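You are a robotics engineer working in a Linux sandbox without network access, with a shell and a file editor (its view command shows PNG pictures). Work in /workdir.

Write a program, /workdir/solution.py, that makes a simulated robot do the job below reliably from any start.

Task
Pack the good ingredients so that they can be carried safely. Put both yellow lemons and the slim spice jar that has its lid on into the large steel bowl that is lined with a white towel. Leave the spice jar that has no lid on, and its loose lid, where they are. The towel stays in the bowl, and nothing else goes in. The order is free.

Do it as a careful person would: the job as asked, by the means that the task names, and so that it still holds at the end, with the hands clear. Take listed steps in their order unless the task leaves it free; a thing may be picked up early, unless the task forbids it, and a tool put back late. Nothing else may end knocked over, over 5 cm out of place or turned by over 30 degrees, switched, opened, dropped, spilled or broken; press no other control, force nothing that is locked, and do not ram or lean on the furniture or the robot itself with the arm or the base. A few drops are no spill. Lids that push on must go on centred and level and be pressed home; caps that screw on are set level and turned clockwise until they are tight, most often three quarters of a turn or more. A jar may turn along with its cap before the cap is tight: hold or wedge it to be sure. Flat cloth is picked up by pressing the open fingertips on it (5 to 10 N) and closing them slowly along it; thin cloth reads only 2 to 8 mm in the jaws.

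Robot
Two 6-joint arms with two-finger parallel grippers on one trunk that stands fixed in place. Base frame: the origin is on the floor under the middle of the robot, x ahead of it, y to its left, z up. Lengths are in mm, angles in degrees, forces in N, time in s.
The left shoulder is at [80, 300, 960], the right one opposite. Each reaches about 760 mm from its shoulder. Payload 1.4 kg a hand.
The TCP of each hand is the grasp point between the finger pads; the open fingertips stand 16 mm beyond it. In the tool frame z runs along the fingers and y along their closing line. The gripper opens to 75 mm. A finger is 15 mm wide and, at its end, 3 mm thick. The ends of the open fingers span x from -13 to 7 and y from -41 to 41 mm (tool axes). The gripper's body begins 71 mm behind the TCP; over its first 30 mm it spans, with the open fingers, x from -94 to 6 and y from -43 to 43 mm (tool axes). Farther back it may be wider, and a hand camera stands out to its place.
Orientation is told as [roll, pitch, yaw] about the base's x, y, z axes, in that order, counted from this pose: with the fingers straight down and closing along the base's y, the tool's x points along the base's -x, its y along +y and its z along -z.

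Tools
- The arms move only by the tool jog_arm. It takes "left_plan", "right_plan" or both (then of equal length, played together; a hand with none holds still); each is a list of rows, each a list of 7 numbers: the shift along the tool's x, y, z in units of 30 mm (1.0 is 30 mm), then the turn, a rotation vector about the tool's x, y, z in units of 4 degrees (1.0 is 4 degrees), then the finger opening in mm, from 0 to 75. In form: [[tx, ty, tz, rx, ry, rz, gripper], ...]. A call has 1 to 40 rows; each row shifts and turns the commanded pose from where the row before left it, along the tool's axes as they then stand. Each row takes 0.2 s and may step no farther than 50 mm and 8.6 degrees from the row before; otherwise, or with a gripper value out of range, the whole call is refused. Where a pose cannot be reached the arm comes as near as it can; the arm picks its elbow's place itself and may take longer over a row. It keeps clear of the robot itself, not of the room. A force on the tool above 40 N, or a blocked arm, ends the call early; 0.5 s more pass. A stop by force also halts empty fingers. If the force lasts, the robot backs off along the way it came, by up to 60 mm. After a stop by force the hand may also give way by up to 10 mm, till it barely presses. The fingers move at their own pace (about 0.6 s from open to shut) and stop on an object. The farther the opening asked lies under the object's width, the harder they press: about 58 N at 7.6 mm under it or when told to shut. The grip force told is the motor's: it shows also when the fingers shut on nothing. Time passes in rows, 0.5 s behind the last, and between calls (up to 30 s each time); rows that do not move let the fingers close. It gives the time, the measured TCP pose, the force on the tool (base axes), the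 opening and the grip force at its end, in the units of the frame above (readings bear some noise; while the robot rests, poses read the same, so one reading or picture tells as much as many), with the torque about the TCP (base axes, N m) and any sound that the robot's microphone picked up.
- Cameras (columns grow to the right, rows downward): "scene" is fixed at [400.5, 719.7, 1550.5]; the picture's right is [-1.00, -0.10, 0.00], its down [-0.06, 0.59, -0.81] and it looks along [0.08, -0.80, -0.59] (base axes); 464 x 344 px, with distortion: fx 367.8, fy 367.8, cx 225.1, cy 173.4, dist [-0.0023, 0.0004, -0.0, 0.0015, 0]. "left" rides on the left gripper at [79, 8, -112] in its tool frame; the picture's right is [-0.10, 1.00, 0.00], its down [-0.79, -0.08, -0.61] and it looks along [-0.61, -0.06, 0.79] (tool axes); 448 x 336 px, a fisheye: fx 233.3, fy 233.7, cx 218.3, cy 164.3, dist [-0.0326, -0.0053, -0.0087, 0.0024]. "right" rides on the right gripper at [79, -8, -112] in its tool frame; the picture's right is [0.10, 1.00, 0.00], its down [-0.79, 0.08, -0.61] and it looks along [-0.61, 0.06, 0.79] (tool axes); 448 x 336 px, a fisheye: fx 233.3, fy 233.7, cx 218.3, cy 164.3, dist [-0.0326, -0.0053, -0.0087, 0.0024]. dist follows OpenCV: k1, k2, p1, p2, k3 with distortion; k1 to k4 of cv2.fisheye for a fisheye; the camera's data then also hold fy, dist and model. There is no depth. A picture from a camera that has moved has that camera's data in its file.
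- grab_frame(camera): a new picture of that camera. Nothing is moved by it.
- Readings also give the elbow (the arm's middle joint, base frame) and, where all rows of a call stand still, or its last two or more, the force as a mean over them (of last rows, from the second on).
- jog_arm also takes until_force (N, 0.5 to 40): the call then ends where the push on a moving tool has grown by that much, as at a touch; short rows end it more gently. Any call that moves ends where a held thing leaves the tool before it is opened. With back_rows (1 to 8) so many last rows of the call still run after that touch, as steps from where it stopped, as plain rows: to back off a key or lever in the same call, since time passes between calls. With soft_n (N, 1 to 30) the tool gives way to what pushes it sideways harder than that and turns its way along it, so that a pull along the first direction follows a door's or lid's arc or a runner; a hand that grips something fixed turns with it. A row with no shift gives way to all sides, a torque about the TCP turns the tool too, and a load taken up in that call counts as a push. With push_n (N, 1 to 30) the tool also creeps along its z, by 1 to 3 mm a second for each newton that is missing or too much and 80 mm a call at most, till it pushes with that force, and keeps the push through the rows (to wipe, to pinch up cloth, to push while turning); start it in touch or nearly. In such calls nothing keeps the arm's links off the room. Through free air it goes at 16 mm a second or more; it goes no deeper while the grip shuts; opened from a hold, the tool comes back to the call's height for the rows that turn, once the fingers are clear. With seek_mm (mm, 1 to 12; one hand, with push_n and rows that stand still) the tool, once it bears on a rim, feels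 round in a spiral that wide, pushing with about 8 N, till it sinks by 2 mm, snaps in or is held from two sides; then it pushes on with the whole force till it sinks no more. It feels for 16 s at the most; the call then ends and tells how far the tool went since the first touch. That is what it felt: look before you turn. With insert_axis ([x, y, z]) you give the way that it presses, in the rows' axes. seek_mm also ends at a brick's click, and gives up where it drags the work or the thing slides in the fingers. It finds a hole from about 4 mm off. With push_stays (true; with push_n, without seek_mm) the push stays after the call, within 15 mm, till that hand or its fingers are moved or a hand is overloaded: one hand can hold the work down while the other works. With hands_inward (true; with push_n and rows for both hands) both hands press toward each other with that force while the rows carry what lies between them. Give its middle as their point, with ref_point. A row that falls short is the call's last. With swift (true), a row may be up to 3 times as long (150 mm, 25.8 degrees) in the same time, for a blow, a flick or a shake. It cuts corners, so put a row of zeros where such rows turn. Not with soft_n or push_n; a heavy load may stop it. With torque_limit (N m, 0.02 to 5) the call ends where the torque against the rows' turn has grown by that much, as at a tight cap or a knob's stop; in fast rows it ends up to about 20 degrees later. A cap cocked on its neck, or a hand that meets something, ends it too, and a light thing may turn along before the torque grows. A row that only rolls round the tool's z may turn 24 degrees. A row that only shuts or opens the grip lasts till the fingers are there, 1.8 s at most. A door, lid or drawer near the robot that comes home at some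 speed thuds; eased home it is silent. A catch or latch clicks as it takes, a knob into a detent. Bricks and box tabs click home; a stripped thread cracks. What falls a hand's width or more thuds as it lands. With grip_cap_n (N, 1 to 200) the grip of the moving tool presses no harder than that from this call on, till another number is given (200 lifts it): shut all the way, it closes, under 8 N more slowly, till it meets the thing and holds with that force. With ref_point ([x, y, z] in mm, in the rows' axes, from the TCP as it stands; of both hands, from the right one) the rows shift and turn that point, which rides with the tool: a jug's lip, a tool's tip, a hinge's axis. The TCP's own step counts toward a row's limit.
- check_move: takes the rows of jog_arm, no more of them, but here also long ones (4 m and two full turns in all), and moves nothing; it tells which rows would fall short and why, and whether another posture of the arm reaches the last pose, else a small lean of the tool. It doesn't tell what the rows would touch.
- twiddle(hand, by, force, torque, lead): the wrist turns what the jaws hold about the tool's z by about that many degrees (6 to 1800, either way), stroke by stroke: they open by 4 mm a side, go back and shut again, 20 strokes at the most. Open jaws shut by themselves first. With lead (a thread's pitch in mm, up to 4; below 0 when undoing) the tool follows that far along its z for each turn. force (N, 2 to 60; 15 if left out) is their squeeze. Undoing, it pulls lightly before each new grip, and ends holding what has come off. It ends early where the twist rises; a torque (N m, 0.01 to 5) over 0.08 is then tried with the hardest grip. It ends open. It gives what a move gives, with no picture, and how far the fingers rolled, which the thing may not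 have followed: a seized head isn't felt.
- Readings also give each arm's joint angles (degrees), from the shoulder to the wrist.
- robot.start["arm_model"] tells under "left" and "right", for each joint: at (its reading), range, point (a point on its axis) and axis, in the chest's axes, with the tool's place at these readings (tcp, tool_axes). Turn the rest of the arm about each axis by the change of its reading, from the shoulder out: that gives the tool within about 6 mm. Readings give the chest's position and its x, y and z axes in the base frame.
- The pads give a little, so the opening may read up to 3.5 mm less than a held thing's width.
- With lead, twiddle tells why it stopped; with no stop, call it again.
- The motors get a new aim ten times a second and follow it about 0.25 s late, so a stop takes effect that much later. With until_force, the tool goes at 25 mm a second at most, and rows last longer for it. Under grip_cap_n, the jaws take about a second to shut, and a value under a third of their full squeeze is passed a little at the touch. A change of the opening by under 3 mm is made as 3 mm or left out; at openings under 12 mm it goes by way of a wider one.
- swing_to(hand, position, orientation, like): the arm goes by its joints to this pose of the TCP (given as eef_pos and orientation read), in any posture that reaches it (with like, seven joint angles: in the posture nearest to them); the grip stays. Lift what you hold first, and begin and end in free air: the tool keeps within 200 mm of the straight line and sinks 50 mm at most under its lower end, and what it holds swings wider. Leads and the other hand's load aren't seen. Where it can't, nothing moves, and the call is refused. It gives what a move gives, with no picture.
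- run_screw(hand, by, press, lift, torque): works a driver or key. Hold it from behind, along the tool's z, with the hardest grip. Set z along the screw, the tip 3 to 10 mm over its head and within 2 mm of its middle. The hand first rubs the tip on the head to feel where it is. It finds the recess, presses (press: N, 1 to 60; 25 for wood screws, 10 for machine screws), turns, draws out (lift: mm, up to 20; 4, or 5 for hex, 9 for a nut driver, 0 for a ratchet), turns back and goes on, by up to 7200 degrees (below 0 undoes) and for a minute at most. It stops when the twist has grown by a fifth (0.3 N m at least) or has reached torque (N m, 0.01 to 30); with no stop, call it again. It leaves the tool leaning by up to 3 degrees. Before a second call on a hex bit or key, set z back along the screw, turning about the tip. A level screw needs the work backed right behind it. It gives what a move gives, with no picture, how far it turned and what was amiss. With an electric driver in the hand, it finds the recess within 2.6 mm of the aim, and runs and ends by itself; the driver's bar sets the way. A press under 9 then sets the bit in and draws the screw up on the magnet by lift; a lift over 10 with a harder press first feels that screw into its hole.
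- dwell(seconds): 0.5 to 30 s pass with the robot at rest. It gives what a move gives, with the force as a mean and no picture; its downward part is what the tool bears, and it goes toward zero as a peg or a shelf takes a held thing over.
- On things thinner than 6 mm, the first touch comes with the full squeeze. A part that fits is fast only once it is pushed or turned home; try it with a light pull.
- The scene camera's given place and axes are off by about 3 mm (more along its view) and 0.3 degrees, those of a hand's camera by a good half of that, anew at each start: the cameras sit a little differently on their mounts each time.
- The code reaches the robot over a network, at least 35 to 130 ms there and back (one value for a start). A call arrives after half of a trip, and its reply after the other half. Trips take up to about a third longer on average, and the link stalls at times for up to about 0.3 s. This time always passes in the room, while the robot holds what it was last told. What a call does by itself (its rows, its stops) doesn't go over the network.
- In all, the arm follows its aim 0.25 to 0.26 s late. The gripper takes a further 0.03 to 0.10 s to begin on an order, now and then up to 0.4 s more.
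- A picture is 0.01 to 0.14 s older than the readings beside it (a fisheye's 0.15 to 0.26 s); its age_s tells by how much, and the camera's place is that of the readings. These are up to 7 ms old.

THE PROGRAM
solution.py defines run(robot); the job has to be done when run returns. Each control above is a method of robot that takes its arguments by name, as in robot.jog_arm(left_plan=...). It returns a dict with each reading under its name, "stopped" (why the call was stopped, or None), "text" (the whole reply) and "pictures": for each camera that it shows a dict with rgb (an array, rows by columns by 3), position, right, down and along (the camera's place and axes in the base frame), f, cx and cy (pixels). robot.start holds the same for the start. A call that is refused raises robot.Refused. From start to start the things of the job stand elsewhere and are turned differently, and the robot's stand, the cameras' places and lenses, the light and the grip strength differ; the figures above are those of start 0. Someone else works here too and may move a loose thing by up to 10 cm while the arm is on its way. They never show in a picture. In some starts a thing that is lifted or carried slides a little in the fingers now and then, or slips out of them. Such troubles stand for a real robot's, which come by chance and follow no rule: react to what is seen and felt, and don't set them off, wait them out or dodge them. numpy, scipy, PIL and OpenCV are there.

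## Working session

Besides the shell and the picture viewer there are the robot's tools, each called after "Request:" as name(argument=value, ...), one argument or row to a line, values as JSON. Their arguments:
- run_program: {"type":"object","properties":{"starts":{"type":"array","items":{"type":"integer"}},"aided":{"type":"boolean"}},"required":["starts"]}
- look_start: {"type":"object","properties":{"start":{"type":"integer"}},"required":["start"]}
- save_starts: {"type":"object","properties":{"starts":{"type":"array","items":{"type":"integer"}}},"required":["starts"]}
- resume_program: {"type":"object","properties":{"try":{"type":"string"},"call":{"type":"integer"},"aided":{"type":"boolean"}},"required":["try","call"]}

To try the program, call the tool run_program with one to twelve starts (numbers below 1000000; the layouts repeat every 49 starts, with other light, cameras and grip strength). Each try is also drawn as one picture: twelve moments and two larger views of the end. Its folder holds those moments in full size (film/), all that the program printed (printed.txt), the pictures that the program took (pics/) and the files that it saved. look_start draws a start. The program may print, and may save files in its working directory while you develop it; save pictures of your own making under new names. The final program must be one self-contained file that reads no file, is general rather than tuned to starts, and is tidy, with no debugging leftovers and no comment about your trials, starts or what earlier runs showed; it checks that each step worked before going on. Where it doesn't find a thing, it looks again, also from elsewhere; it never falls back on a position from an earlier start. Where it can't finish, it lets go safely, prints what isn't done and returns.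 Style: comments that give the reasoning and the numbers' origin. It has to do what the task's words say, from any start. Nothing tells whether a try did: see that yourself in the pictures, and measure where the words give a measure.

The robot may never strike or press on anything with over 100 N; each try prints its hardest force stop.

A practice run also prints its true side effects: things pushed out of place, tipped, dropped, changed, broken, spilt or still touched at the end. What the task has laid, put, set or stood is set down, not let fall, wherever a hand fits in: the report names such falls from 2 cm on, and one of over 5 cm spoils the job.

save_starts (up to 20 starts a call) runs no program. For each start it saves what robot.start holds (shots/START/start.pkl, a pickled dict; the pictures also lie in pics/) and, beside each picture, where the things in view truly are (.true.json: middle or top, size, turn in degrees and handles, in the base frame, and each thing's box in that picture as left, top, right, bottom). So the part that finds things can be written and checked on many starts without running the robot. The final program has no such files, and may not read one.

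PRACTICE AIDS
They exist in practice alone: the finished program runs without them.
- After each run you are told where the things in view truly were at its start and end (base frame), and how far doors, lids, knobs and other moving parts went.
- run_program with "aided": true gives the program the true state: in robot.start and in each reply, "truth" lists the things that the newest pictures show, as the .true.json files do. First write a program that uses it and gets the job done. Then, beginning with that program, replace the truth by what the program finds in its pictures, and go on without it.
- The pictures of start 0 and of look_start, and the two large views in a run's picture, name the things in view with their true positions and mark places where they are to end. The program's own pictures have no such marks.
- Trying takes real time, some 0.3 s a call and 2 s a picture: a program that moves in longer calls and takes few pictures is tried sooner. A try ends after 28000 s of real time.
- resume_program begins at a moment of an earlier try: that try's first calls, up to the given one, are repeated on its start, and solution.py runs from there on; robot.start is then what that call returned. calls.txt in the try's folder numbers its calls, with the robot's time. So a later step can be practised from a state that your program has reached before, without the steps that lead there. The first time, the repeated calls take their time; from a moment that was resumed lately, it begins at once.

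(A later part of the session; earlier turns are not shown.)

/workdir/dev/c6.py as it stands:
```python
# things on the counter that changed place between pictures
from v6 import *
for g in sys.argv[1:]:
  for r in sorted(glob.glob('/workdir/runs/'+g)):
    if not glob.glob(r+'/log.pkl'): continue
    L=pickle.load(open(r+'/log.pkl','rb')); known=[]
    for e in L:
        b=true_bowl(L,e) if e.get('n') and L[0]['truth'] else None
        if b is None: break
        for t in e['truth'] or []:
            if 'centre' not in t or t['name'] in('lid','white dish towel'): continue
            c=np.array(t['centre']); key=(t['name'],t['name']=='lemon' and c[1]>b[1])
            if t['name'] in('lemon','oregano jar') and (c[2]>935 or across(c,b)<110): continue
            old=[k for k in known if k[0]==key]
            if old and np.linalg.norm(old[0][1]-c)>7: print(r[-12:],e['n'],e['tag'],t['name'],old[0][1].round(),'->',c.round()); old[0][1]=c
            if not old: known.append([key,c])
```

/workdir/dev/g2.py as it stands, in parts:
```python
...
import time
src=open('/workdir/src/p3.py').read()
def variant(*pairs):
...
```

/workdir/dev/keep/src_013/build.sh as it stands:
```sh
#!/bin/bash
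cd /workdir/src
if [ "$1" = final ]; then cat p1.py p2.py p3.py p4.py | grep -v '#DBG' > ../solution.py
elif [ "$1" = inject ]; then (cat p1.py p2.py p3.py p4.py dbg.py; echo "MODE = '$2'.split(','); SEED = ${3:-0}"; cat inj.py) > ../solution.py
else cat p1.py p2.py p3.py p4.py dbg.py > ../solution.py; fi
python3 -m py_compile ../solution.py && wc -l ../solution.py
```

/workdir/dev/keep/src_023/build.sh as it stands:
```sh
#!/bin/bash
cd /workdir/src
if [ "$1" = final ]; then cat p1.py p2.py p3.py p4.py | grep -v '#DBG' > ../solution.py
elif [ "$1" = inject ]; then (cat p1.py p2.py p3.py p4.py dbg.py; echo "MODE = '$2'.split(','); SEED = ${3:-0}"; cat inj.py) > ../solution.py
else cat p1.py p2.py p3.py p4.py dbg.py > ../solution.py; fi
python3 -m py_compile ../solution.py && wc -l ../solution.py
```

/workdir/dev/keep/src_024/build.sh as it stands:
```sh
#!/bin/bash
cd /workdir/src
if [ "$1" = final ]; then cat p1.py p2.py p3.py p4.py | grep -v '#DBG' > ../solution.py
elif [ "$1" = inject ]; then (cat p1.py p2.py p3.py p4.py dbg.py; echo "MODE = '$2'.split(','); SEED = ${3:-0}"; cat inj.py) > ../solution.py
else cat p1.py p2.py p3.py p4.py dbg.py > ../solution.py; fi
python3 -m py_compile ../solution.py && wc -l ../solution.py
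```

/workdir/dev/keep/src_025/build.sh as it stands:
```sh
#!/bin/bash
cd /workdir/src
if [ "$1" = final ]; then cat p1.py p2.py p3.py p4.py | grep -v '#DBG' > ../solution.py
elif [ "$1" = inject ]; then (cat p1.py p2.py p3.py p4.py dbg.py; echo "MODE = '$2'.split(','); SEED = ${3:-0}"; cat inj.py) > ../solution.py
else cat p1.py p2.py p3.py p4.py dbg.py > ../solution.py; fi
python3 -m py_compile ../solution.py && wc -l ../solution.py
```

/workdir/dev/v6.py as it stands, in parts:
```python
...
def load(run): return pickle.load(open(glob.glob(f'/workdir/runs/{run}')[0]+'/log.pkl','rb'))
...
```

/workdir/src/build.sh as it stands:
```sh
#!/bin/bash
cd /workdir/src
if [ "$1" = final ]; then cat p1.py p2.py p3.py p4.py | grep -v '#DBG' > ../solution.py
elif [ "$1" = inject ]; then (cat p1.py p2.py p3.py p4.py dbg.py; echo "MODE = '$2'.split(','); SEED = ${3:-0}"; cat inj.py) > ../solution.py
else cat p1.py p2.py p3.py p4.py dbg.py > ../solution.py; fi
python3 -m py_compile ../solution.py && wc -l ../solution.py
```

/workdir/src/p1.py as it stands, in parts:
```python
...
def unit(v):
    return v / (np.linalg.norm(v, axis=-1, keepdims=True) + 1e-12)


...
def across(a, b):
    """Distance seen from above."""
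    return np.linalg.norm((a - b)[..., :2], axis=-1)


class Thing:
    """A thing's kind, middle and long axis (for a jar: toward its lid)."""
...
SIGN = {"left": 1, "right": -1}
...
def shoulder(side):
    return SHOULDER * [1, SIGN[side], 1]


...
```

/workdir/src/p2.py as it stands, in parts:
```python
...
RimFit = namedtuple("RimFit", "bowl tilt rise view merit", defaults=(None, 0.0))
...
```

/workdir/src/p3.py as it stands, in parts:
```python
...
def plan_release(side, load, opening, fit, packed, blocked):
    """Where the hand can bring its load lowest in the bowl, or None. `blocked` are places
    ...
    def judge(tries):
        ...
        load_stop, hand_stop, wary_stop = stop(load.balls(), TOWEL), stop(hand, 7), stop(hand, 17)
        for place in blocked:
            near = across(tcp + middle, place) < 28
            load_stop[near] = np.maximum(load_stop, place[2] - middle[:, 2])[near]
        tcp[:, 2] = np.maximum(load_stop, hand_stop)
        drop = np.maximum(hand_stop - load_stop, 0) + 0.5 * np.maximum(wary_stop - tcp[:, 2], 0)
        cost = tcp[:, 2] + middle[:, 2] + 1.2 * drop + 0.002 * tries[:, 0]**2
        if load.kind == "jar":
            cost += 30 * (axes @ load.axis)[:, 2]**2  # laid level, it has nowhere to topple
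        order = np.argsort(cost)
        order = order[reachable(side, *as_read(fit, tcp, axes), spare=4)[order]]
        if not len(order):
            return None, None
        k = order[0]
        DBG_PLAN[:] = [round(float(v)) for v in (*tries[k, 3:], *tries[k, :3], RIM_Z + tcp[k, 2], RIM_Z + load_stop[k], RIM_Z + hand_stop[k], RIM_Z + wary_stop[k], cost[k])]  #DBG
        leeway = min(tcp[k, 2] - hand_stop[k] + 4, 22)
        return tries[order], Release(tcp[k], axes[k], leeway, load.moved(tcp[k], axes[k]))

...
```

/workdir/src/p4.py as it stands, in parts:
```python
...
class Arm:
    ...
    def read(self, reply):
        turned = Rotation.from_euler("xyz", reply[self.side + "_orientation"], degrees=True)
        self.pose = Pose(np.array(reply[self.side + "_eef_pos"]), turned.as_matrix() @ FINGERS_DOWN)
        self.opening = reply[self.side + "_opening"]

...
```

```bash
cd /workdir/dev; cat > h5.py <<'E'
from v6 import *
src=open('/workdir/src/p3.py').read().replace("**2  # laid level, it has nowhere to topple","**2 - BIAS*tries[:,3] + BY*np.abs(tries[:,4])")
exec(src)
rng=np.random.default_rng(1)
def settle(t,k,z):
    c=t.centre.copy(); c[:2]*=k; c[2]=z; return Thing(t.kind,c,unit(t.axis*[1,1,0]))
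for bx,by in ((680,0),(630,-50),(630,0),(630,50),(580,0),(580,-100),(530,0)):
  for BIAS,BY in ((0,0),(0.15,0),(0.3,0)):
    s=''
    for trial in range(3):
        rng=np.random.default_rng(trial)
        bowl=np.array([bx,by,1000.]); fit=RimFit(bowl,np.eye(3),-10.)
        a=np.radians(55+rng.normal()*6); jar=Thing('jar',np.array([-5+rng.normal()*3,0,rng.normal()*3]),np.array([-np.sin(a),0,-np.cos(a)])*[1,1,1])
        jar.axis=np.array([np.sin(a),0,-np.cos(a)]); jar.centre=np.array([-5,0,-2.])-5*jar.axis+rng.normal(size=3)*[3,0,3]
        r=plan_release('left',jar,60,fit,[],[]); P=[settle(r.load,0.7,-82)]; s+=f' | J({r.load.centre[0]:.0f},{r.load.centre[1]:.0f}){1000+r.load.centre[2]:.0f}'
        order=sorted(SIGN,key=lambda sd:-across(bowl,shoulder(sd))+(sd=='left')*1)
        for side in order:
            lem=Thing('lemon',np.array([-5,0,1.])+rng.normal(size=3)*[4,0,4],unit(np.array([1,0,0.35+rng.normal()*.2])))
            r=plan_release(side,lem,70,fit,P,[]); P.append(settle(r.load,1.1,-70)); s+=f' {side[0]}({r.load.centre[0]:.0f},{r.load.centre[1]:.0f}){1000+r.load.centre[2]:.0f}'
    print(bx,by,BIAS,s,flush=True)
E
timeout 570 python3 h5.py
```

```text
680 0 0  | J(-2,-61)956 r(-1,62)961 l(8,18)980 | J(4,-64)960 r(4,60)960 l(-6,-21)972 | J(2,-65)959 r(5,61)959 l(-1,-27)974
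680 0 0.15  | J(50,37)960 r(-5,48)959 l(5,-36)962 | J(52,38)960 r(-2,43)961 l(14,-36)961 | J(55,36)962 r(-2,43)959 l(-1,-64)970
680 0 0.3  | J(47,41)961 r(-6,50)961 l(8,-32)963 | J(46,42)958 r(-4,47)964 l(15,-34)961 | J(52,38)960 r(-7,44)957 l(7,-65)972
630 -50 0  | J(-0,-50)933 l(45,37)953 r(-19,46)943 | J(-0,-36)934 l(44,39)956 r(-18,31)945 | J(-0,-36)933 l(40,43)954 r(-18,31)947
630 -50 0.15  | J(50,0)938 l(-23,-51)948 r(-9,43)942 | J(50,0)937 l(-19,-51)950 r(-10,48)937 | J(50,0)938 l(-18,-53)952 r(-10,48)938
630 -50 0.3  | J(50,0)938 l(-23,-51)948 r(-9,43)942 | J(50,0)937 l(-19,-51)950 r(-10,48)937 | J(50,0)938 l(-18,-53)952 r(-10,48)938
630 0 0  | J(-0,-36)931 r(0,50)947 l(-14,-11)973 | J(-0,-36)931 r(0,50)944 l(-22,-25)972 | J(-0,-36)931 r(0,50)948 l(-24,-26)972
630 0 0.15  | J(35,35)931 r(-30,47)947 l(-16,-59)963 | J(46,19)930 r(-19,46)940 l(-3,-53)955 | J(46,19)930 r(-19,46)944 l(-7,-51)954
630 0 0.3  | J(46,19)934 r(-19,46)947 l(-2,-38)959 | J(46,19)930 r(-19,46)940 l(-3,-53)955 | J(46,19)930 r(-19,46)944 l(-7,-51)954
630 50 0  | J(31,-18)932 r(-19,46)939 l(-27,-53)963 | J(-0,-36)931 r(4,50)950 l(-27,-21)969 | J(9,16)929 r(-25,48)964 l(-29,-48)958
630 50 0.15  | J(46,19)931 r(-19,46)940 l(-9,-54)952 | J(46,19)931 r(-16,44)946 l(-12,-51)948 | J(46,19)931 r(-19,46)947 l(-13,-54)945
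630 50 0.3  | J(46,19)931 r(-19,46)940 l(-9,-54)952 | J(46,19)931 r(-16,44)946 l(-12,-51)948 | J(46,19)931 r(-19,46)947 l(-13,-54)945
580 0 0  | J(18,31)930 r(-40,35)948 l(-12,-55)953 | J(9,16)930 r(-36,39)949 l(-29,-49)959 | J(9,16)930 r(-41,34)949 l(-32,-48)958
580 0 0.15  | J(46,19)932 r(-19,46)936 l(-19,-46)948 | J(50,0)932 r(-18,31)925 l(-23,-50)951 | J(50,0)932 r(-18,31)922 l(-27,-51)945
580 0 0.3  | J(50,0)932 r(-18,31)929 l(-20,-46)954 | J(50,0)932 r(-18,31)925 l(-23,-50)951 | J(50,0)932 r(-18,31)922 l(-27,-51)945
580 -100 0  | J(-0,-50)934 l(35,35)949 r(-35,35)944 | J(-0,-36)930 l(38,41)953 r(-35,35)942 | J(-0,-36)930 l(40,42)953 r(-35,35)938
580 -100 0.15  | J(46,19)934 l(-30,-50)951 r(-19,46)943 | J(31,18)930 l(-26,-49)951 r(-35,35)939 | J(31,18)930 l(-30,-48)951 r(-35,35)939
580 -100 0.3  | J(46,19)934 l(-30,-50)951 r(-19,46)943 | J(46,19)933 l(-19,-46)950 r(-18,31)938 | J(50,0)935 l(-26,-48)949 r(-19,46)939
530 0 0  | J(18,0)928 r(-35,35)942 l(-50,-32)960 | J(9,-16)928 r(-46,19)945 l(57,18)957 | J(18,0)929 r(-19,46)942 l(46,-43)949
530 0 0.15  | J(46,19)931 r(-31,18)924 l(-17,-55)954 | J(46,19)930 r(-31,18)928 l(-12,-53)952 | J(46,19)930 r(-31,18)925 l(1,-60)952
530 0 0.3  | J(50,0)931 r(-31,18)922 l(-16,-53)954 | J(46,19)930 r(-31,18)928 l(-12,-53)952 | J(50,0)931 r(-18,31)925 l(-26,-47)947
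```

```bash
cd /workdir; python3 - <<'E'
s=open('src/p3.py').read()
s=s.replace('''            cost += 30 * (axes @ load.axis)[:, 2]**2  # laid level, it has nowhere to topple
''','''            # Laid level, it has nowhere to topple; at the far end it leaves each lemon a side.
            cost += 30 * (axes @ load.axis)[:, 2]**2 - 0.15 * tries[:, 3]
''')
open('src/p3.py','w').write(s)
E
src/build.sh; df -h /workdir | tail -1
```

```text
1428 ../solution.py
/dev/vda        252G  5.8G   76G   8% /
```

Request:
run_program(
  starts=[46,95,144,45,14,24,53,35,32,39,71,27],
  aided=true,
)

```text
start 46: the program ran to its end; ended at 242 s after 210 calls; force stops 0; side effects: none; picture: runs/028_start46/film.png
truly, at the start (base frame, mm): oregano jar middle [548.0, 274.0, 925.0], turned -92.0 degrees; lemon middle [752.0, 199.0, 903.0]; lemon middle [705.0, -299.0, 903.0]; lid middle [548.0, 274.0, 969.0], turned -92.0 degrees; lid middle [800.0, -280.0, 884.0], turned -90.0 degrees; white dish towel middle [676.0, -1.0, 919.0], its own corners [[632.0, 42.0, 892.0], [647.0, -53.0, 890.0], [738.0, -30.0, 919.0], [725.0, 78.0, 956.0]], 20% lying open; steel mixing bowl middle [680.0, 0.0, 937.0], turned -90.0 degrees; cumin jar middle [820.0, -200.0, 925.0], turned -90.0 degrees
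truly, at the end (base frame, mm): oregano jar middle [700.0, 24.0, 917.0], turned 131.0 degrees; lemon middle [713.0, -59.0, 934.0]; lemon middle [746.0, 1.0, 929.0]
Done: both lemons and the closed jar were seen in the bowl.
calls 210 clock 241 pics 47

start 95: the program ran to its end; ended at 212 s after 176 calls; force stops 0; side effects: none; picture: runs/028_start95/film.png
truly, at the start (base frame, mm): oregano jar middle [548.0, 274.0, 925.0], turned -92.0 degrees; lemon middle [752.0, 199.0, 903.0]; lemon middle [705.0, -299.0, 903.0]; lid middle [548.0, 274.0, 969.0], turned -92.0 degrees; white dish towel middle [676.0, -1.0, 919.0], its own corners [[632.0, 42.0, 892.0], [647.0, -53.0, 890.0], [738.0, -30.0, 919.0], [725.0, 78.0, 956.0]], 20% lying open; steel mixing bowl middle [680.0, 0.0, 937.0], turned -90.0 degrees; cumin jar middle [820.0, -200.0, 925.0], turned -90.0 degrees
truly, at the end (base frame, mm): oregano jar middle [719.0, -19.0, 927.0], turned -10.0 degrees; lemon middle [666.0, -59.0, 925.0]; lemon middle [693.0, 67.0, 936.0]
Done: both lemons and the closed jar were seen in the bowl.
calls 176 clock 211 pics 43

start 144: the program ran to its end; ended at 189 s after 162 calls; force stops 0; side effects: none; picture: runs/028_start144/film.png
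truly, at the start (base frame, mm): oregano jar middle [548.0, 274.0, 925.0], turned -92.0 degrees; lemon middle [752.0, 199.0, 903.0]; lemon middle [705.0, -299.0, 903.0]; lid middle [548.0, 274.0, 969.0], turned -92.0 degrees; lid middle [800.0, -280.0, 884.0], turned -90.0 degrees; white dish towel middle [676.0, -1.0, 919.0], its own corners [[632.0, 42.0, 892.0], [647.0, -53.0, 890.0], [738.0, -30.0, 919.0], [725.0, 78.0, 956.0]], 20% lying open; steel mixing bowl middle [680.0, 0.0, 937.0], turned -90.0 degrees; cumin jar middle [820.0, -200.0, 925.0], turned -90.0 degrees
truly, at the end (base frame, mm): oregano jar middle [691.0, -20.0, 918.0], turned 130.0 degrees; lemon middle [755.0, -19.0, 953.0]; lemon middle [715.0, 31.0, 921.0]
Done: both lemons and the closed jar were seen in the bowl.
calls 162 clock 188 pics 38

start 45: the program ran to its end; ended at 205 s after 167 calls; force stops 0; side effects: none; picture: runs/028_start45/film.png
truly, at the start (base frame, mm): oregano jar middle [484.0, 290.0, 925.0], turned 61.0 degrees; lemon middle [636.0, 387.0, 903.0]; lemon middle [572.0, -289.0, 903.0]; lid middle [484.0, 290.0, 969.0], turned 61.0 degrees; lid middle [750.0, -230.0, 884.0], turned -90.0 degrees; cumin jar middle [770.0, -150.0, 925.0], turned -90.0 degrees; white dish towel middle [626.0, 49.0, 919.0], its own corners [[582.0, 92.0, 892.0], [597.0, -3.0, 890.0], [688.0, 20.0, 919.0], [675.0, 128.0, 956.0]], 20% lying open; steel mixing bowl middle [630.0, 50.0, 937.0], turned -90.0 degrees
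truly, at the end (base frame, mm): oregano jar middle [657.0, 40.0, 920.0], turned -65.0 degrees; lemon middle [631.0, -21.0, 937.0]; lemon middle [653.0, 107.0, 927.0]; steel mixing bowl middle [630.0, 50.0, 937.0], turned -90.0 degrees
Done: both lemons and the closed jar were seen in the bowl.
calls 167 clock 205 pics 39

start 14: the program ran to its end; ended at 194 s after 165 calls; force stops 0; side effects: none; picture: runs/028_start14/film.png
truly, at the start (base frame, mm): oregano jar middle [494.0, 159.0, 925.0], turned -100.0 degrees; lemon middle [691.0, 188.0, 903.0]; lemon middle [585.0, -328.0, 903.0]; lid middle [494.0, 159.0, 969.0], turned -100.0 degrees; white dish towel middle [626.0, -51.0, 919.0], its own corners [[582.0, -8.0, 892.0], [597.0, -103.0, 890.0], [688.0, -80.0, 919.0], [675.0, 28.0, 956.0]], 20% lying open; steel mixing bowl middle [630.0, -50.0, 937.0], turned -90.0 degrees; lid middle [750.0, -330.0, 884.0], turned -90.0 degrees; cumin jar middle [770.0, -250.0, 925.0], turned -90.0 degrees
truly, at the end (base frame, mm): oregano jar middle [660.0, -68.0, 918.0], turned 106.0 degrees; lemon middle [658.0, 0.0, 924.0]; lemon middle [607.0, -31.0, 933.0]; lid middle [618.0, -82.0, 915.0], turned 106.0 degrees; steel mixing bowl middle [630.0, -50.0, 937.0], turned -90.0 degrees; white dish towel middle [615.0, -50.0, 903.0], its own corners [[585.0, -9.0, 890.0], [591.0, -102.0, 891.0], [688.0, -91.0, 899.0], [627.0, 22.0, 915.0]], 21% lying open
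Done: both lemons and the closed jar were seen in the bowl.
calls 165 clock 193 pics 38

start 24: the program ran to its end; ended at 205 s after 171 calls; force stops 0; side effects: none; picture: runs/028_start24/film.png
truly, at the start (base frame, mm): oregano jar middle [506.0, 197.0, 925.0], turned -112.0 degrees; lemon middle [699.0, 207.0, 903.0]; lemon middle [616.0, -419.0, 903.0]; lid middle [506.0, 197.0, 969.0], turned -112.0 degrees; white dish towel middle [626.0, -51.0, 919.0], its own corners [[582.0, -8.0, 892.0], [597.0, -103.0, 890.0], [688.0, -80.0, 919.0], [675.0, 28.0, 956.0]], 20% lying open; steel mixing bowl middle [630.0, -50.0, 937.0], turned -90.0 degrees; lid middle [750.0, -330.0, 884.0], turned -90.0 degrees; cumin jar middle [770.0, -250.0, 925.0], turned -90.0 degrees
truly, at the end (base frame, mm): oregano jar middle [645.0, -64.0, 915.0], turned 109.0 degrees; lemon middle [671.0, -3.0, 929.0]; lemon middle [606.0, 15.0, 932.0]; lid middle [603.0, -78.0, 914.0], turned 109.0 degrees; steel mixing bowl middle [626.0, -48.0, 937.0], turned -92.0 degrees; white dish towel middle [610.0, -50.0, 903.0], its own corners [[582.0, -18.0, 888.0], [588.0, -100.0, 891.0], [683.0, -91.0, 903.0], [622.0, 27.0, 904.0]], 22% lying open
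Done: both lemons and the closed jar were seen in the bowl.
calls 171 clock 204 pics 38

start 53: the program ran to its end; ended at 198 s after 171 calls; force stops 0; side effects: none; picture: runs/028_start53/film.png
truly, at the start (base frame, mm): oregano jar middle [492.0, 296.0, 925.0], turned 48.0 degrees; lemon middle [652.0, 306.0, 903.0]; lemon middle [563.0, -303.0, 903.0]; lid middle [492.0, 296.0, 969.0], turned 48.0 degrees; lid middle [750.0, -280.0, 884.0], turned -90.0 degrees; white dish towel middle [626.0, -1.0, 919.0], its own corners [[582.0, 42.0, 892.0], [597.0, -53.0, 890.0], [688.0, -30.0, 919.0], [675.0, 78.0, 956.0]], 20% lying open; steel mixing bowl middle [630.0, 0.0, 937.0], turned -90.0 degrees; cumin jar middle [770.0, -200.0, 925.0], turned -90.0 degrees
truly, at the end (base frame, mm): oregano jar middle [660.0, -7.0, 920.0], turned -64.0 degrees; lemon middle [662.0, 56.0, 927.0]; lemon middle [672.0, -59.0, 939.0]
Done: both lemons and the closed jar were seen in the bowl.
calls 171 clock 198 pics 39

start 35: the program ran to its end; ended at 204 s after 172 calls; force stops 0; side effects: none; picture: runs/028_start35/film.png
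truly, at the start (base frame, mm): oregano jar middle [493.0, 200.0, 925.0], turned -34.0 degrees; lemon middle [697.0, 263.0, 903.0]; lemon middle [627.0, -378.0, 903.0]; lid middle [493.0, 200.0, 969.0], turned -34.0 degrees; white dish towel middle [626.0, -51.0, 919.0], its own corners [[582.0, -8.0, 892.0], [597.0, -103.0, 890.0], [688.0, -80.0, 919.0], [675.0, 28.0, 956.0]], 20% lying open; steel mixing bowl middle [630.0, -50.0, 937.0], turned -90.0 degrees; lid middle [750.0, -330.0, 884.0], turned -90.0 degrees; cumin jar middle [770.0, -250.0, 925.0], turned -90.0 degrees
truly, at the end (base frame, mm): oregano jar middle [666.0, -57.0, 922.0], turned 79.0 degrees; lemon middle [617.0, -111.0, 929.0]; lemon middle [642.0, 13.0, 928.0]; lid middle [622.0, -64.0, 914.0], turned 79.0 degrees; steel mixing bowl middle [630.0, -49.0, 937.0], turned -90.0 degrees
Done: both lemons and the closed jar were seen in the bowl.
calls 172 clock 203 pics 40

start 32: the program ran to its end; ended at 211 s after 169 calls; force stops 0; side effects: none; picture: runs/028_start32/film.png
truly, at the start (base frame, mm): oregano jar middle [442.0, 345.0, 925.0], turned 10.0 degrees; steel bowl top [530.0, 0.0, 879.0], turned -90.0 degrees; lemon middle [575.0, 277.0, 903.0]; lemon middle [568.0, -202.0, 903.0]; lid middle [442.0, 345.0, 969.0], turned 10.0 degrees; white dish towel middle [526.0, -1.0, 919.0], its own corners [[482.0, 42.0, 892.0], [497.0, -53.0, 890.0], [588.0, -30.0, 919.0], [575.0, 78.0, 956.0]], 20% lying open; steel mixing bowl middle [530.0, 0.0, 937.0], turned -90.0 degrees; lid middle [650.0, -280.0, 884.0], turned -90.0 degrees; cumin jar middle [670.0, -200.0, 925.0], turned -90.0 degrees
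truly, at the end (base frame, mm): oregano jar middle [551.0, -13.0, 918.0], turned -152.0 degrees; lemon middle [481.0, 4.0, 939.0]; lemon middle [527.0, 53.0, 929.0]; lid middle [511.0, -31.0, 919.0], turned -152.0 degrees; lid middle [650.0, -280.0, 884.0], turned -90.0 degrees; cumin jar middle [670.0, -200.0, 925.0], turned -90.0 degrees; steel mixing bowl middle [530.0, 0.0, 937.0], turned -90.0 degrees; white dish towel middle [523.0, -2.0, 901.0], its own corners [[480.0, 36.0, 891.0], [500.0, -53.0, 888.0], [594.0, -37.0, 909.0], [534.0, 77.0, 903.0]], 21% lying open
truly, parts that move: induction plate power key slides from 0 (shut) to 2 (open) mm: -0 at the start, -0 to -0 on the way, -0 at the end; induction plate minus key slides from 0 (shut) to 2 (open) mm: -0 at the start, -0 to -0 on the way, -0 at the end; induction plate plus key slides from 0 (shut) to 2 (open) mm: -0 at the start, -0 to -0 on the way, -0 at the end
Done: both lemons and the closed jar were seen in the bowl.
calls 169 clock 210 pics 40

start 39: the program ran to its end; ended at 221 s after 167 calls; force stops 0; side effects: none; picture: runs/028_start39/film.png
truly, at the start (base frame, mm): oregano jar middle [486.0, 247.0, 925.0], turned 122.0 degrees; lemon middle [638.0, 326.0, 903.0]; lemon middle [528.0, -278.0, 903.0]; lid middle [486.0, 247.0, 969.0], turned 122.0 degrees; lid middle [700.0, -280.0, 884.0], turned -90.0 degrees; white dish towel middle [576.0, -1.0, 919.0], its own corners [[532.0, 42.0, 892.0], [547.0, -53.0, 890.0], [638.0, -30.0, 919.0], [625.0, 78.0, 956.0]], 20% lying open; steel mixing bowl middle [580.0, 0.0, 937.0], turned -90.0 degrees; cumin jar middle [720.0, -200.0, 925.0], turned -90.0 degrees
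truly, at the end (base frame, mm): oregano jar middle [616.0, -7.0, 923.0], turned -72.0 degrees; lemon middle [536.0, -50.0, 939.0]; lemon middle [580.0, 55.0, 929.0]; lid middle [575.0, -24.0, 918.0], turned -72.0 degrees; lid middle [700.0, -280.0, 884.0], turned -90.0 degrees; steel mixing bowl middle [580.0, 1.0, 937.0], turned -91.0 degrees
Done: both lemons and the closed jar were seen in the bowl.
calls 167 clock 220 pics 38

start 71: the program ran to its end; ended at 203 s after 168 calls; force stops 0; side effects: none; picture: runs/028_start71/film.png
truly, at the start (base frame, mm): oregano jar middle [485.0, 210.0, 925.0], turned 117.0 degrees; lemon middle [634.0, 265.0, 903.0]; lemon middle [505.0, -373.0, 903.0]; lid middle [485.0, 210.0, 969.0], turned 117.0 degrees; white dish towel middle [576.0, -101.0, 919.0], its own corners [[532.0, -58.0, 892.0], [547.0, -153.0, 890.0], [638.0, -130.0, 919.0], [625.0, -22.0, 956.0]], 20% lying open; steel mixing bowl middle [580.0, -100.0, 937.0], turned -90.0 degrees; lid middle [700.0, -380.0, 884.0], turned -90.0 degrees; cumin jar middle [720.0, -300.0, 925.0], turned -90.0 degrees
truly, at the end (base frame, mm): oregano jar middle [603.0, -120.0, 920.0], turned -86.0 degrees; lemon middle [629.0, -62.0, 928.0]; lemon middle [566.0, -46.0, 931.0]; lid middle [559.0, -123.0, 921.0], turned -86.0 degrees; steel mixing bowl middle [580.0, -100.0, 937.0], turned -90.0 degrees; white dish towel middle [568.0, -103.0, 902.0], its own corners [[526.0, -62.0, 894.0], [544.0, -152.0, 890.0], [634.0, -141.0, 895.0], [586.0, -26.0, 915.0]], 21% lying open; cumin jar middle [720.0, -300.0, 925.0], turned -90.0 degrees; lid middle [700.0, -380.0, 884.0], turned -90.0 degrees
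Done: both lemons and the closed jar were seen in the bowl.
calls 168 clock 203 pics 38

start 27: the program ran to its end; ended at 209 s after 169 calls; force stops 0; side effects: none; picture: runs/028_start27/film.png
truly, at the start (base frame, mm): oregano jar middle [437.0, 297.0, 925.0], turned -67.0 degrees; lemon middle [538.0, 290.0, 903.0]; lemon middle [575.0, -271.0, 903.0]; lid middle [437.0, 297.0, 969.0], turned -67.0 degrees; white dish towel middle [526.0, -1.0, 919.0], its own corners [[482.0, 42.0, 892.0], [497.0, -53.0, 890.0], [588.0, -30.0, 919.0], [575.0, 78.0, 956.0]], 20% lying open; lid middle [650.0, -280.0, 884.0], turned -90.0 degrees; steel mixing bowl middle [530.0, 0.0, 937.0], turned -90.0 degrees; cumin jar middle [670.0, -200.0, 925.0], turned -90.0 degrees
truly, at the end (base frame, mm): oregano jar middle [552.0, -12.0, 918.0], turned 113.0 degrees; lemon middle [468.0, -8.0, 940.0]; lemon middle [515.0, 49.0, 934.0]; lid middle [511.0, -30.0, 918.0], turned 113.0 degrees; lid middle [650.0, -280.0, 884.0], turned -90.0 degrees; cumin jar middle [670.0, -200.0, 925.0], turned -90.0 degrees; steel mixing bowl middle [530.0, 0.0, 937.0], turned -90.0 degrees; white dish towel middle [526.0, -1.0, 901.0], its own corners [[486.0, 31.0, 887.0], [501.0, -51.0, 886.0], [597.0, -36.0, 907.0], [522.0, 75.0, 914.0]], 21% lying open
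Done: both lemons and the closed jar were seen in the bowl.
calls 169 clock 208 pics 39
```

```bash
cd /workdir; python3 dev/st.py '028_*'; for s in 46 144; do echo $s; grep -E 'release|lower|short|down|open o|inspect|aim' runs/028_start$s/notes.txt | cut -c1-230; done
```

```text
028_start14    632.1 -56.5   oL 951-29 lL 958-33 lR 954-21       plans 3 short 0 aims 6 None 0 sights 8 reach? 0
028_start24    633. -46.9    oL 943-27 lL 953-23 lR 947-15       plans 3 short 0 aims 6 None 0 sights 8 reach? 0
028_start27    533.1 7.4     oL 929-9 lR 936-0 lL 951-11         plans 3 short 0 aims 6 None 0 sights 9 reach? 0
028_start32    523.8 10.2    oL 931-11 lR 938-8 lL 947-8         plans 4 short 0 aims 8 None 0 sights 8 reach? 0
028_start35    626.7 -42.4   oL 945-20 lL 954-25 lR 940-12       plans 4 short 0 aims 8 None 0 sights 8 reach? 0
028_start39    579.5 -0.6    oL 941-17 lR 935-5 lL 945-6         plans 3 short 0 aims 6 None 0 sights 8 reach? 0
028_start45    630.7 52.5    oL 944-21 lR 948-21 lL 949-12       plans 3 short 0 aims 6 None 0 sights 8 reach? 0
028_start46    683. -1.7     oL 951-30 lR 965-31 lL 971-37       plans 5 short 3 aims 10 None 0 sights 13 reach? 2
028_start53    633.6 1.1     oL 944-21 lL 942-15 lR 957-18       plans 3 short 3 aims 7 None 0 sights 8 reach? 3
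028_start71    571.5 -99.5   oL 949-27 lL 950-19 lR 940-9        plans 3 short 0 aims 6 None 0 sights 8 reach? 0
028_start95    680.7 -0.7    oL 956-28 lR 964-27 lL 961-36       plans 4 short 0 aims 8 None 1 sights 9 reach? 0
028_start144   684.1 -3.6    oL 948-25 lR 957-32 lL 976-23       plans 3 short 0 aims 6 None 0 sights 8 reach? 0
lemon height [950. 965. 976.] drop [18. 33. 37.]
jar height [944. 951. 956.] drop [23. 29. 30.]
46
  26.5 #18 release (35 28 -7 56 79 975 975 975 986 -32)
  33.4 #23 aim ([ 680.1   -0.8 1000. ] [ 0.7 -1.1  0. ] -14.5) (1.61 0.62)
  34.6 #25 aim ([ 677.8   -0.8 1000. ] [ 1.3 -0.1  0. ] -15.5) (2.8 0.59)
  49.0 #43 lower left [693.7   8.9 983. ] 990.9 986.3 [ 0.   1.7 -3.1  0.9 -3.2 -0.3  0.3  1.6  2.5  4.5 -0.2  0.4  3.2 -0.8  4.   0.8  3.2  3. ]
  49.0 #44   T left down oreg[719,28,951] lemo[752,199,903] lemo[705,-299,903] lid[685,10,974] stee[680,0,937] whit[675,-3,915] cumi[820,-200,925] lid[800,-280,884] big[1060,15,935] biga[1060,9,898] whit[1045,131,982]
  50.1 #46   T left open oreg[717,18,938] lemo[752,199,903] lemo[705,-299,903] lid[688,3,969] stee[680,0,937] whit[671,-5,913] cumi[820,-200,925] lid[800,-280,884] big[1060,15,935] biga[1060,9,898] whit[1045,131,982]
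  56.5 #50 inspect [ 670.2   -1.7 1000. ] 0 1 (jar [ 43.9   1.2 916. ] [-0.9 -0.4  0. ])
 100.3 #84 release (8 44 -7 56 98 957 957 954 967 -37)
 107.7 #90 aim ([ 678.3    1.5 1000. ] [ 0.1 -0.4  0. ] 2.9) (0.15 0.81)
 108.8 #92 aim ([ 677.3    1.9 1000. ] [ 0.2 -0.1  0. ] 3.1) (0.10 0.85)
 123.8 #111 lower right [688.5  52.5 981. ] 954.0 947.1 [ 0.  -4.9 -4.3 -0.9 -5.9 -1.8 -1.  -1.4 -6.5 -3.2 -3.2 -5.5 -3.2 -1.   0.4 -3.3  0.7  6.3 13.2]
 123.8 #111 short 27.0 [  7.8  43.5 -15.7] (39 -37 -9 57 -104 966 966 966 971 -31)
 128.1 #113 release (39 -37 -9 57 -104 966 966 966 971 -31)
 140.6 #118 aim ([ 687.1    1.4 1000. ] [0.7 0.2 0. ] -0.38) (1.03 0.89)
 141.9 #120 aim ([ 687.5    1.  1000. ] [ 0.3 -0.3  0. ] 2.9) (0.13 0.84)
 156.5 #137 lower right [734.3 -42.  974.9] 963.4 959.1 [  0.   -3.1 -15.9  -9.9  -3.8   3.3  -4.   -1.4  -8.7   3.4   2.5   5.   -1.9   6.4   1.3   8.2  23.1]
 156.5 #138   T right down oreg[710,15,918] lemo[752,199,903] lemo[728,-44,965] stee[690,5,937] lid[673,-8,930] whit[669,-3,909] cumi[820,-200,925] lid[800,-280,884] big[1060,15,935] biga[1060,9,898] whit[1045,131,982] smal[1000,-
 159.5 #139 TEXT (right hand out of reach, approached as far as the arm can: row 1 (row 1: the arm is stretched; short by 0.0 mm and 3.0 degrees))
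 159.5 #140   T right open oreg[707,15,917] lemo[752,199,903] lemo[745,-17,934] stee[690,5,937] lid[672,-9,931] whit[665,-5,906] cumi[820,-200,925] lid[800,-280,884] big[1060,15,935] biga[1060,9,898] whit[1045,131,982] smal[1000,-
 160.3 #141 TEXT (right hand out of reach, approached as far as the arm can: row 1 (row 1: the arm is stretched; short by 15.0 mm and 0.0 degrees))
 167.1 #145 inspect [ 688.5    2.3 1000. ] 1 1 (lemon [ 63.3 -20.4 930. ] [1.  0.2 0. ]) (jar [ 28.9  10.1 916. ] [-0.9 -0.4  0. ])
 194.5 #165 release (5 -58 -10 61 -96 968 968 966 978 -33)
 202.7 #168 aim ([ 693.3   -6.1 1000. ] [-0.6  1.8  0. ] -16.8) (0.33 0.33)
 205.6 #172 aim ([ 697.    -2.2 1000. ] [1.2 0.5 0. ] -21.0) (4.2 0.78)
 205.6 #172 release (9 -46 -6 64 -91 977 977 975 985 -24)
 211.4 #178 aim ([ 688.9    3.7 1000. ] [1.5 1.5 0. ] -18.6) (8.7 0.74)
 214.6 #182 aim ([ 685.     6.7 1000. ] [2.1 2.  0. ] -21.2) (13.2 0.84)
 228.1 #199 lower left [685.4 -48.8 994.3] 998.1 992.0 [ 0.   2.7  5.9  3.1  1.5  1.9 -0.4  3.8  4.3  0.6  3.6  5.7  2.8  3.8  3.   9.9 16.1]
 228.1 #200   T left down oreg[707,14,916] lemo[701,-51,971] lemo[745,-17,934] lid[672,-11,929] stee[690,5,937] whit[666,-4,908] cumi[820,-200,925] lid[800,-280,884] big[1060,15,935] biga[1060,9,898] whit[1045,131,982] smal[1000,-
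 229.3 #202   T left open oreg[705,18,916] lemo[718,-65,941] lemo[747,-10,932] lid[671,-9,924] stee[690,5,937] whit[666,-3,907] cumi[820,-200,925] lid[800,-280,884] big[1060,15,935] biga[1060,9,898] whit[1045,131,982] smal[1000,-3
 235.4 #206 inspect [ 684.3    7.5 1000. ] 2 1 (lemon [ 29.5 -69.9 930. ] [0.9 0.4 0. ]) (lemon [ 60.   -4.2 930. ] [1.  0.3 0. ]) (jar [ 24.9   8.2 916. ] [-0.9 -0.4  0. ])
144
  30.9 #21 release (38 19 -16 56 73 984 984 983 995 -35)
  37.8 #26 aim ([ 678.4   -4.5 1000. ] [3.7 0.2 0. ] -12.5) (1.97 0.52)
  39.3 #28 aim ([ 674.9   -6.  1000. ] [4.  1.1 0. ] -12.1) (1.90 0.69)
  54.6 #46 lower left [679.6 -17.6 992.5] 996.5 990.8 [ 0.   4.9  4.1  3.8  5.6 -0.4  1.8  1.   0.1  0.5  4.2 -0.   5.1  4.4  3.3  5.5  6.6 12.7]
  54.6 #47   T left down oreg[724,7,948] lemo[752,199,903] lemo[705,-299,903] lid[689,-6,972] stee[680,0,937] whit[675,0,916] cumi[820,-200,925] lid[800,-280,884] big[1060,15,935] biga[1060,9,898] whit[1045,131,982] smal[1000,-328
  55.7 #49   T left open oreg[714,10,936] lemo[752,199,903] lemo[705,-299,903] lid[688,-2,971] stee[679,0,938] whit[669,-1,914] cumi[820,-200,925] lid[800,-280,884] big[1060,15,935] biga[1060,9,898] whit[1045,131,982] smal[1000,-3
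  61.9 #53 inspect [ 673.2   -6.8 1000. ] 0 1 (jar [ 31.2  -1.2 916. ] [-0.9 -0.4  0. ])
  89.7 #73 release (0 50 0 54 100 949 940 949 966 -30)
  94.8 #76 aim ([ 679.8    0.4 1000. ] [0.5 0.  0. ] 3.6) (0.78 0.84)
  96.0 #78 aim ([ 680.7    2.3 1000. ] [ 1.  -0.4  0. ] 3.0) (0.21 0.81)
 113.0 #98 lower right [678.9  64.6 953.2] 946.2 942.2 [ 0.   4.6  4.   6.6  1.5  4.8  3.7  4.1  3.2  5.6  5.   1.7  6.8  3.7  5.7  9.4  9.1 12.8 16.1 19. ]
 113.0 #99   T right down oreg[704,-3,921] lemo[752,199,903] lemo[675,53,957] stee[680,-3,937] lid[660,-12,923] whit[667,-4,906] cumi[820,-200,925] lid[800,-280,884] whit[1045,131,982] big[1060,15,935] biga[1060,9,898]
 114.3 #101   T right open oreg[702,-11,921] lemo[752,199,903] lemo[721,41,927] stee[680,-3,937] whit[664,-5,904] lid[658,-18,925] cumi[820,-200,925] lid[800,-280,884] whit[1045,131,982] big[1060,15,935] biga[1060,9,898]
 120.8 #105 inspect [ 682.9   -3.5 1000. ] 1 1 (lemon [ 43.8  46.3 930. ] [1.  0.2 0. ]) (jar [ 21.6   4.9 916. ] [-0.9 -0.4  0. ])
 153.1 #128 release (41 8 -5 62 88 982 982 982 985 -19)
 158.4 #132 aim ([ 675.1   -9.8 1000. ] [2.6 1.6 0. ] -17.7) (5.6 0.88)
 160.8 #135 aim ([ 674.1   -9.8 1000. ] [2.9 1.9 0. ] -19.9) (8.3 0.79)
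 174.4 #151 lower left [713.4  -2.8 991.8] 1001.6 997.6 [ 0.   3.  -4.3 -1.6 -0.2 -2.3  2.3  1.3  1.1  2.4 -3.6  1.2  5.   5.8  3.9  2.4]
 174.4 #152   T left down oreg[694,-19,919] lemo[717,1,976] lemo[715,32,923] stee[676,-9,937] lid[651,-24,928] whit[656,-12,907] cumi[820,-200,925] lid[800,-280,884] big[1060,15,935] biga[1060,9,898] whit[1045,131,982] smal[1000,-
 175.7 #154   T left open oreg[692,-20,917] lemo[755,-17,956] lemo[715,31,922] stee[676,-9,937] lid[649,-25,928] whit[655,-12,907] cumi[820,-200,925] lid[800,-280,884] big[1060,15,935] biga[1060,9,898] whit[1045,131,982] smal[1000
 182.4 #158 inspect [ 679.8  -13.4 1000. ] 2 1 (lemon [ 86.2 -13.4 946.3] [0.9 0.5 0. ]) (lemon [ 31.7  38.6 930. ] [-1.   0.1  0. ]) (jar [ 16.4  -2.5 916. ] [-0.9 -0.4  0. ])
```

```bash
cd /workdir; for s in 53; do echo $s; grep -E 'release|lower|short|down|open o|inspect|aim|TEXT' runs/028_start$s/notes.txt | cut -c1-260; done; grep -E 'sight|grasp|closed|follow|survey|reach' runs/028_start46/notes.txt | sed -n 14,50p | cut -c1-200; grep -E 'aim|release' runs/028_start95/notes.txt | cut -c1-200;  python3 dev/c6.py '028_*' 2>&1 | tail -15
```

```text
53
  27.1 #17 release (36 0 -10 45 100 945 945 933 943 -59)
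  34.3 #21 aim ([ 630.4   -5.1 1000. ] [0.8 2.2 0. ] -10.9) (2.1 0.88)
  35.8 #23 aim ([ 630.8   -6.8 1000. ] [-0.1  1.9  0. ] -11.1) (1.53 0.87)
  54.8 #45 lower left [673.1  -6.4 952.6] 956.4 939.8 [ 0.   2.   0.8 -0.2  3.4  2.   1.6  1.3  1.5  1.   4.8 -0.6  3.8  6.1  2.3  5.2  4.3  4.9  2.5  7.7  7.1 13.9]
  54.8 #46   T left down oreg[677,4,944] lemo[652,306,903] lemo[563,-303,903] stee[631,1,937] lid[637,-10,958] whit[626,-2,910] cumi[770,-200,925] lid[750,-280,884] big[1010,15,935] biga[1010,9,898] whit[995,131,982] smal[950,-328,927]
  56.3 #48   T left open oreg[666,-14,924] lemo[652,306,903] lemo[563,-303,903] stee[631,1,937] whit[622,-1,906] lid[625,-31,921] cumi[770,-200,925] lid[750,-280,884] big[1010,15,935] biga[1010,9,898] whit[995,131,982] smal[950,-328,927]
  62.4 #52 inspect [ 628.5   -8.9 1000. ] 0 1 (jar [ 35.4 -14.2 916. ] [-0.9 -0.3  0. ])
  90.8 #71 release (40 51 19 48 100 945 945 940 955 -48)
  96.2 #74 aim ([ 631.8   -2.5 1000. ] [-0.4  1.9  0. ] -9.6) (1.52 0.92)
 100.9 #80 aim ([ 631.3   -1.3 1000. ] [0.1 2.  0. ] -9.2) (1.21 0.92)
 118.6 #101 lower left [679.6  51.4 945.8] 954.0 945.5 [ 0.  -2.2  2.5 -1.4 -0.9 -0.5 -4.3 -0.4  2.3 -0.3  2.8 -2.7  1.  -0.3 -0.9  1.8  2.6  0.3  4.   4.3  7.3]
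 118.6 #102   T left down oreg[664,-12,922] lemo[671,51,942] lemo[563,-303,903] stee[631,1,937] whit[621,0,904] lid[623,-29,920] cumi[770,-200,925] whit[995,131,982] big[1010,15,935] biga[1010,9,898] lid[750,-280,884] stee[1085,214,899]
 120.7 #104   T left open oreg[664,-11,922] lemo[677,54,935] lemo[563,-303,903] stee[631,2,937] whit[620,1,902] lid[623,-28,920] cumi[770,-200,925] whit[995,131,982] big[1010,15,935] biga[1010,9,898] lid[750,-280,884] stee[1085,214,899]
 126.7 #108 inspect [ 629.3   -6.8 1000. ] 1 1 (lemon [ 31.3  52.9 930. ] [0.1 1.  0. ]) (jar [ 33.8 -13.9 916. ] [-0.9 -0.3  0. ])
 140.9 #116 TEXT (right hand out of reach, approached as far as the arm can: row 2 (row 2: joint 4 at its end (1 is at the shoulder); short by 7.0 mm and 2.0 degrees))
 141.8 #117 TEXT (right hand out of reach, approached as far as the arm can: row 2 (row 2: joint 4 at its end (1 is at the shoulder); short by 8.0 mm and 0.0 degrees))
 142.6 #118 TEXT (right hand out of reach, approached as far as the arm can: row 1 (row 1: joint 4 at its end (1 is at the shoulder); short by 7.0 mm and 0.0 degrees))
 161.9 #135 release (46 -56 -9 49 -87 963 963 961 964 -34)
 167.3 #138 aim ([ 627.9    9.4 1000. ] [-0.9  2.6  0. ] -13.2) (3.9 0.81)
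 169.5 #141 aim ([ 621.6    9.8 1000. ] [-0.8  5.5  0. ] -23.4) (8.3 0.89)
 170.8 #143 aim ([ 625.6   11.3 1000. ] [-0.7  2.5  0. ] -15.4) (3.1 0.73)
 185.3 #160 lower right [673.1 -47.1 972.5] 978.4 972.7 [ 0.   1.1 -0.6 -0.2 -1.7  1.1  0.5  1.2  2.3  2.3 -1.1  2.4  0.8  2.2  1.4  3.6  1.5]
 185.3 #161   T right down oreg[663,-10,922] lemo[660,57,927] lemo[673,-60,957] lid[622,-28,920] stee[631,2,937] whit[619,1,904] cumi[770,-200,925] lid[750,-280,884] big[1010,15,935] biga[1010,9,898] whit[995,131,982] smal[950,-328,927]
 186.6 #163   T right open oreg[661,-9,920] lemo[660,57,927] lemo[683,-56,946] lid[620,-27,916] stee[631,2,937] whit[618,1,904] cumi[770,-200,925] lid[750,-280,884] big[1010,15,935] biga[1010,9,898] whit[995,131,982] smal[950,-328,927]
 192.5 #167 inspect [ 623.9   18.1 1000. ] 2 1 (lemon [ 28.6  57.7 930. ] [0.2 1.  0. ]) (lemon [ 50.1 -60.  934. ] [-0.2  1.   0. ]) (jar [ 30.5 -10.4 916. ] [-0.9 -0.3  0. ])
  21.9 #15 closed 42.2
  24.8 #16 reach left 0 [ 547.5  270.6 1113.9] [-2.9  0.2 -8.4] 1.30
  26.5 #18 reach left 0 [ 544.6  270.8 1150. ] [-0.5 -0.1  1. ] 0.10
  33.4 #22 reach left 3 [ 676.9   18.1 1110.2] [-1.1 -0.4 -1.9] 0.21
  34.6 #24 reach left 0 [ 673.1   19.4 1114.8] [ 0.2 -1.9  0.9] 1.06
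  54.1 #48 reach left 0 [ 675.6   19.1 1103.2] [ 1.1  0.2 -6.6] 0.80
  56.5 #49 reach left 0 [ 532.9   31.1 1111.7] [ 0.6 -0.5  6.3] 1.96
  61.4 #51 reach left 0 [ 330.  320. 1125.] [2.5 2.9 8.4] 1.10
  61.4 #54 survey 0 (lemon [753.3 200.2 904. ] [0. 1. 0.] 26) (lemon [ 705.6 -301.8  904.6] [-0.6  0.8  0. ] 32) (open jar [ 825.9 -203.5  924.2] [0. 0. 1.] 34) (loose lid [ 803.5 -284.3  884.3] [0. 0
  65.9 #55 reach right 0 [ 645.  -265.6 1082.3] [-3.2 -1.8  5.6] 0.70
  69.0 #57 reach right 1 [ 645.  -265.6  957.4] [ 1.5 -0.2 -1. ] 0.37
  69.0 #58 sight right (lemon [ 699.4 -298.8  904.4] [-0.7  0.7  0. ] 39) (loose lid [ 780.7 -279.3  886.1] [0. 0. 1.] 46)
  69.0 #58 grasp 0 False (16 17 8 50 497 34 0 0 18) [-0.6  0.8  0. ]
  72.1 #60 reach right 1 [ 665.3 -278.   931.4] [ 1.8 -0.4 -1.1] 0.20
  72.1 #61 sight right (lemon [ 707.6 -303.5  901.2] [-0.5  0.9  0. ] 40) (loose lid [ 796.  -284.8  879.9] [0. 0. 1.] 47)
  72.1 #61 grasp 1 False (16 17 8 50 503 34 0 0 21) [-0.6  0.8  0. ]
  74.0 #62 reach right 0 [ 692.  -293.5  910.3] [ 0.6 -0.1  1.3] 0.47
  74.0 #63 sight right (lemon [ 709.3 -296.9  901.8] [-1.   0.1  0. ] 37) (loose lid [ 826.3 -287.7  873.3] [0. 0. 1.] 47)
  74.0 #63 grasp 2 False (16 17 8 50 506 34 0 0 22) [-0.6  0.8  0. ]
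  76.1 #65 reach right 1 [ 693.7 -286.8  910.9] [0.9 0.7 0.8] 0.23
  76.1 #66 sight right (lemon [ 709.2 -294.1  901.8] [-1.   0.2  0. ] 37)
  76.1 #66 grasp 2 False (20 9 4 48 504 19 0 0 20) [-1.   0.2  0. ]
  80.8 #68 reach right 1 [ 694.6 -286.1 1106. ] [ 1.   0.5 -0.1] 0.29
  82.4 #69 reach right 0 [ 644.3 -273.2 1077.1] [ 0.4 -0.5  0.2] 0.89
  84.5 #70 reach right 0 [ 644.3 -273.2  957.5] [-0.8  0.9  3.4] 0.49
  84.5 #71 sight right (lemon [ 698.4 -299.7  903.9] [-0.6  0.8  0. ] 37) (open jar [ 820.9 -203.4  918. ] [0. 0. 1.] 63)
  84.5 #71 grasp 0 False (20 27 4 48 499 25 0 0 26) [-0.6  0.8  0. ]
  87.6 #73 reach right 1 [ 663.2 -283.6  932.6] [ 0.3 -0.8 -1.1] 0.19
  87.6 #74 sight right (lemon [ 706.  -302.5  900.9] [-0.5  0.9  0. ] 35)
  87.6 #74 grasp 1 False (16 23 8 50 502 34 0 0 31) [-0.5  0.9  0. ]
  90.0 #76 reach right 1 [ 671.9 -281.7  928. ] [ 0.7  1.4 -0. ] 0.44
  90.0 #77 sight right (lemon [ 706.6 -299.2  901.2] [-0.6  0.8  0. ] 41) (loose lid [ 798.3 -281.2  879.3] [0. 0. 1.] 47)
  90.0 #77 grasp 1 False (16 23 8 50 503 34 0 0 26) [-0.5  0.9  0. ]
  91.7 #78 reach right 0 [ 691.1 -289.1  910.3] [-1.8  1.9  1. ] 0.28
  91.7 #79 sight right (lemon [ 709.5 -299.1  901.4] [-1.   0.3  0. ] 39) (loose lid [ 817.8 -286.8  875.4] [0. 0. 1.] 50)
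  91.7 #79 grasp 2 False (16 17 8 50 506 34 0 0 22) [-0.6  0.8  0. ]
  93.5 #80 reach right 0 [ 708.6 -297.5  896.3] [1.  0.9 1.7] 0.48
  28.7 #19 release (37 29 -12 56 80 973 972 973 983 -29)
  36.5 #25 aim ([ 680.4   -1.2 1000. ] [1.3 0.2 0. ] -17.6) (3.2 0.79)
  37.8 #27 aim None (0.55 0.40)
  42.9 #30 release (-3 -48 10 56 -80 975 975 973 983 -22)
  52.8 #36 aim ([ 680.    -1.5 1000. ] [-0.1  0.9  0. ] -6.4) (0.56 0.62)
  54.1 #38 aim ([ 679.9   -3.3 1000. ] [0.2 0.6 0. ] -8.4) (0.73 0.67)
 106.1 #83 release (4 58 1 58 98 958 958 957 968 -36)
 111.6 #86 aim ([ 682.9    0.2 1000. ] [ 0.5 -0.4  0. ] 5.4) (0.56 0.80)
 116.1 #92 aim ([ 683.     1.2 1000. ] [ 1. -0.  0.] 3.8) (0.23 0.85)
 170.6 #140 release (2 -46 -2 57 -95 957 957 956 968 -40)
 179.8 #144 aim ([ 677.6   -1.  1000. ] [3.7 1.7 0. ] -20.1) (3.9 0.31)
 182.5 #147 aim ([ 675.3   -0.1 1000. ] [3.2 2.2 0. ] -20.9) (5.8 0.84)
028_start144 128 pick steel mixing bowl [680.   0. 937.] -> [676.  -9. 937.]
/028_start46 138 down steel mixing bowl [680.   0. 937.] -> [690.   5. 937.]
```

```bash
cd /workdir; src/build.sh final; awk 'length>100' solution.py; grep -nE 'DBG|note\(|snap\(|truth|open\(' solution.py; python3 -m pyflakes solution.py 2>&1 | head; cp -r src dev/keep/src_029; cp solution.py dev/keep/solution_029.py; md5sum solution.py
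```

```text
1361 ../solution.py
python3.13: No module named pyflakes
3fe3c8f84447cb6212d1d516de422f0f  solution.py
```

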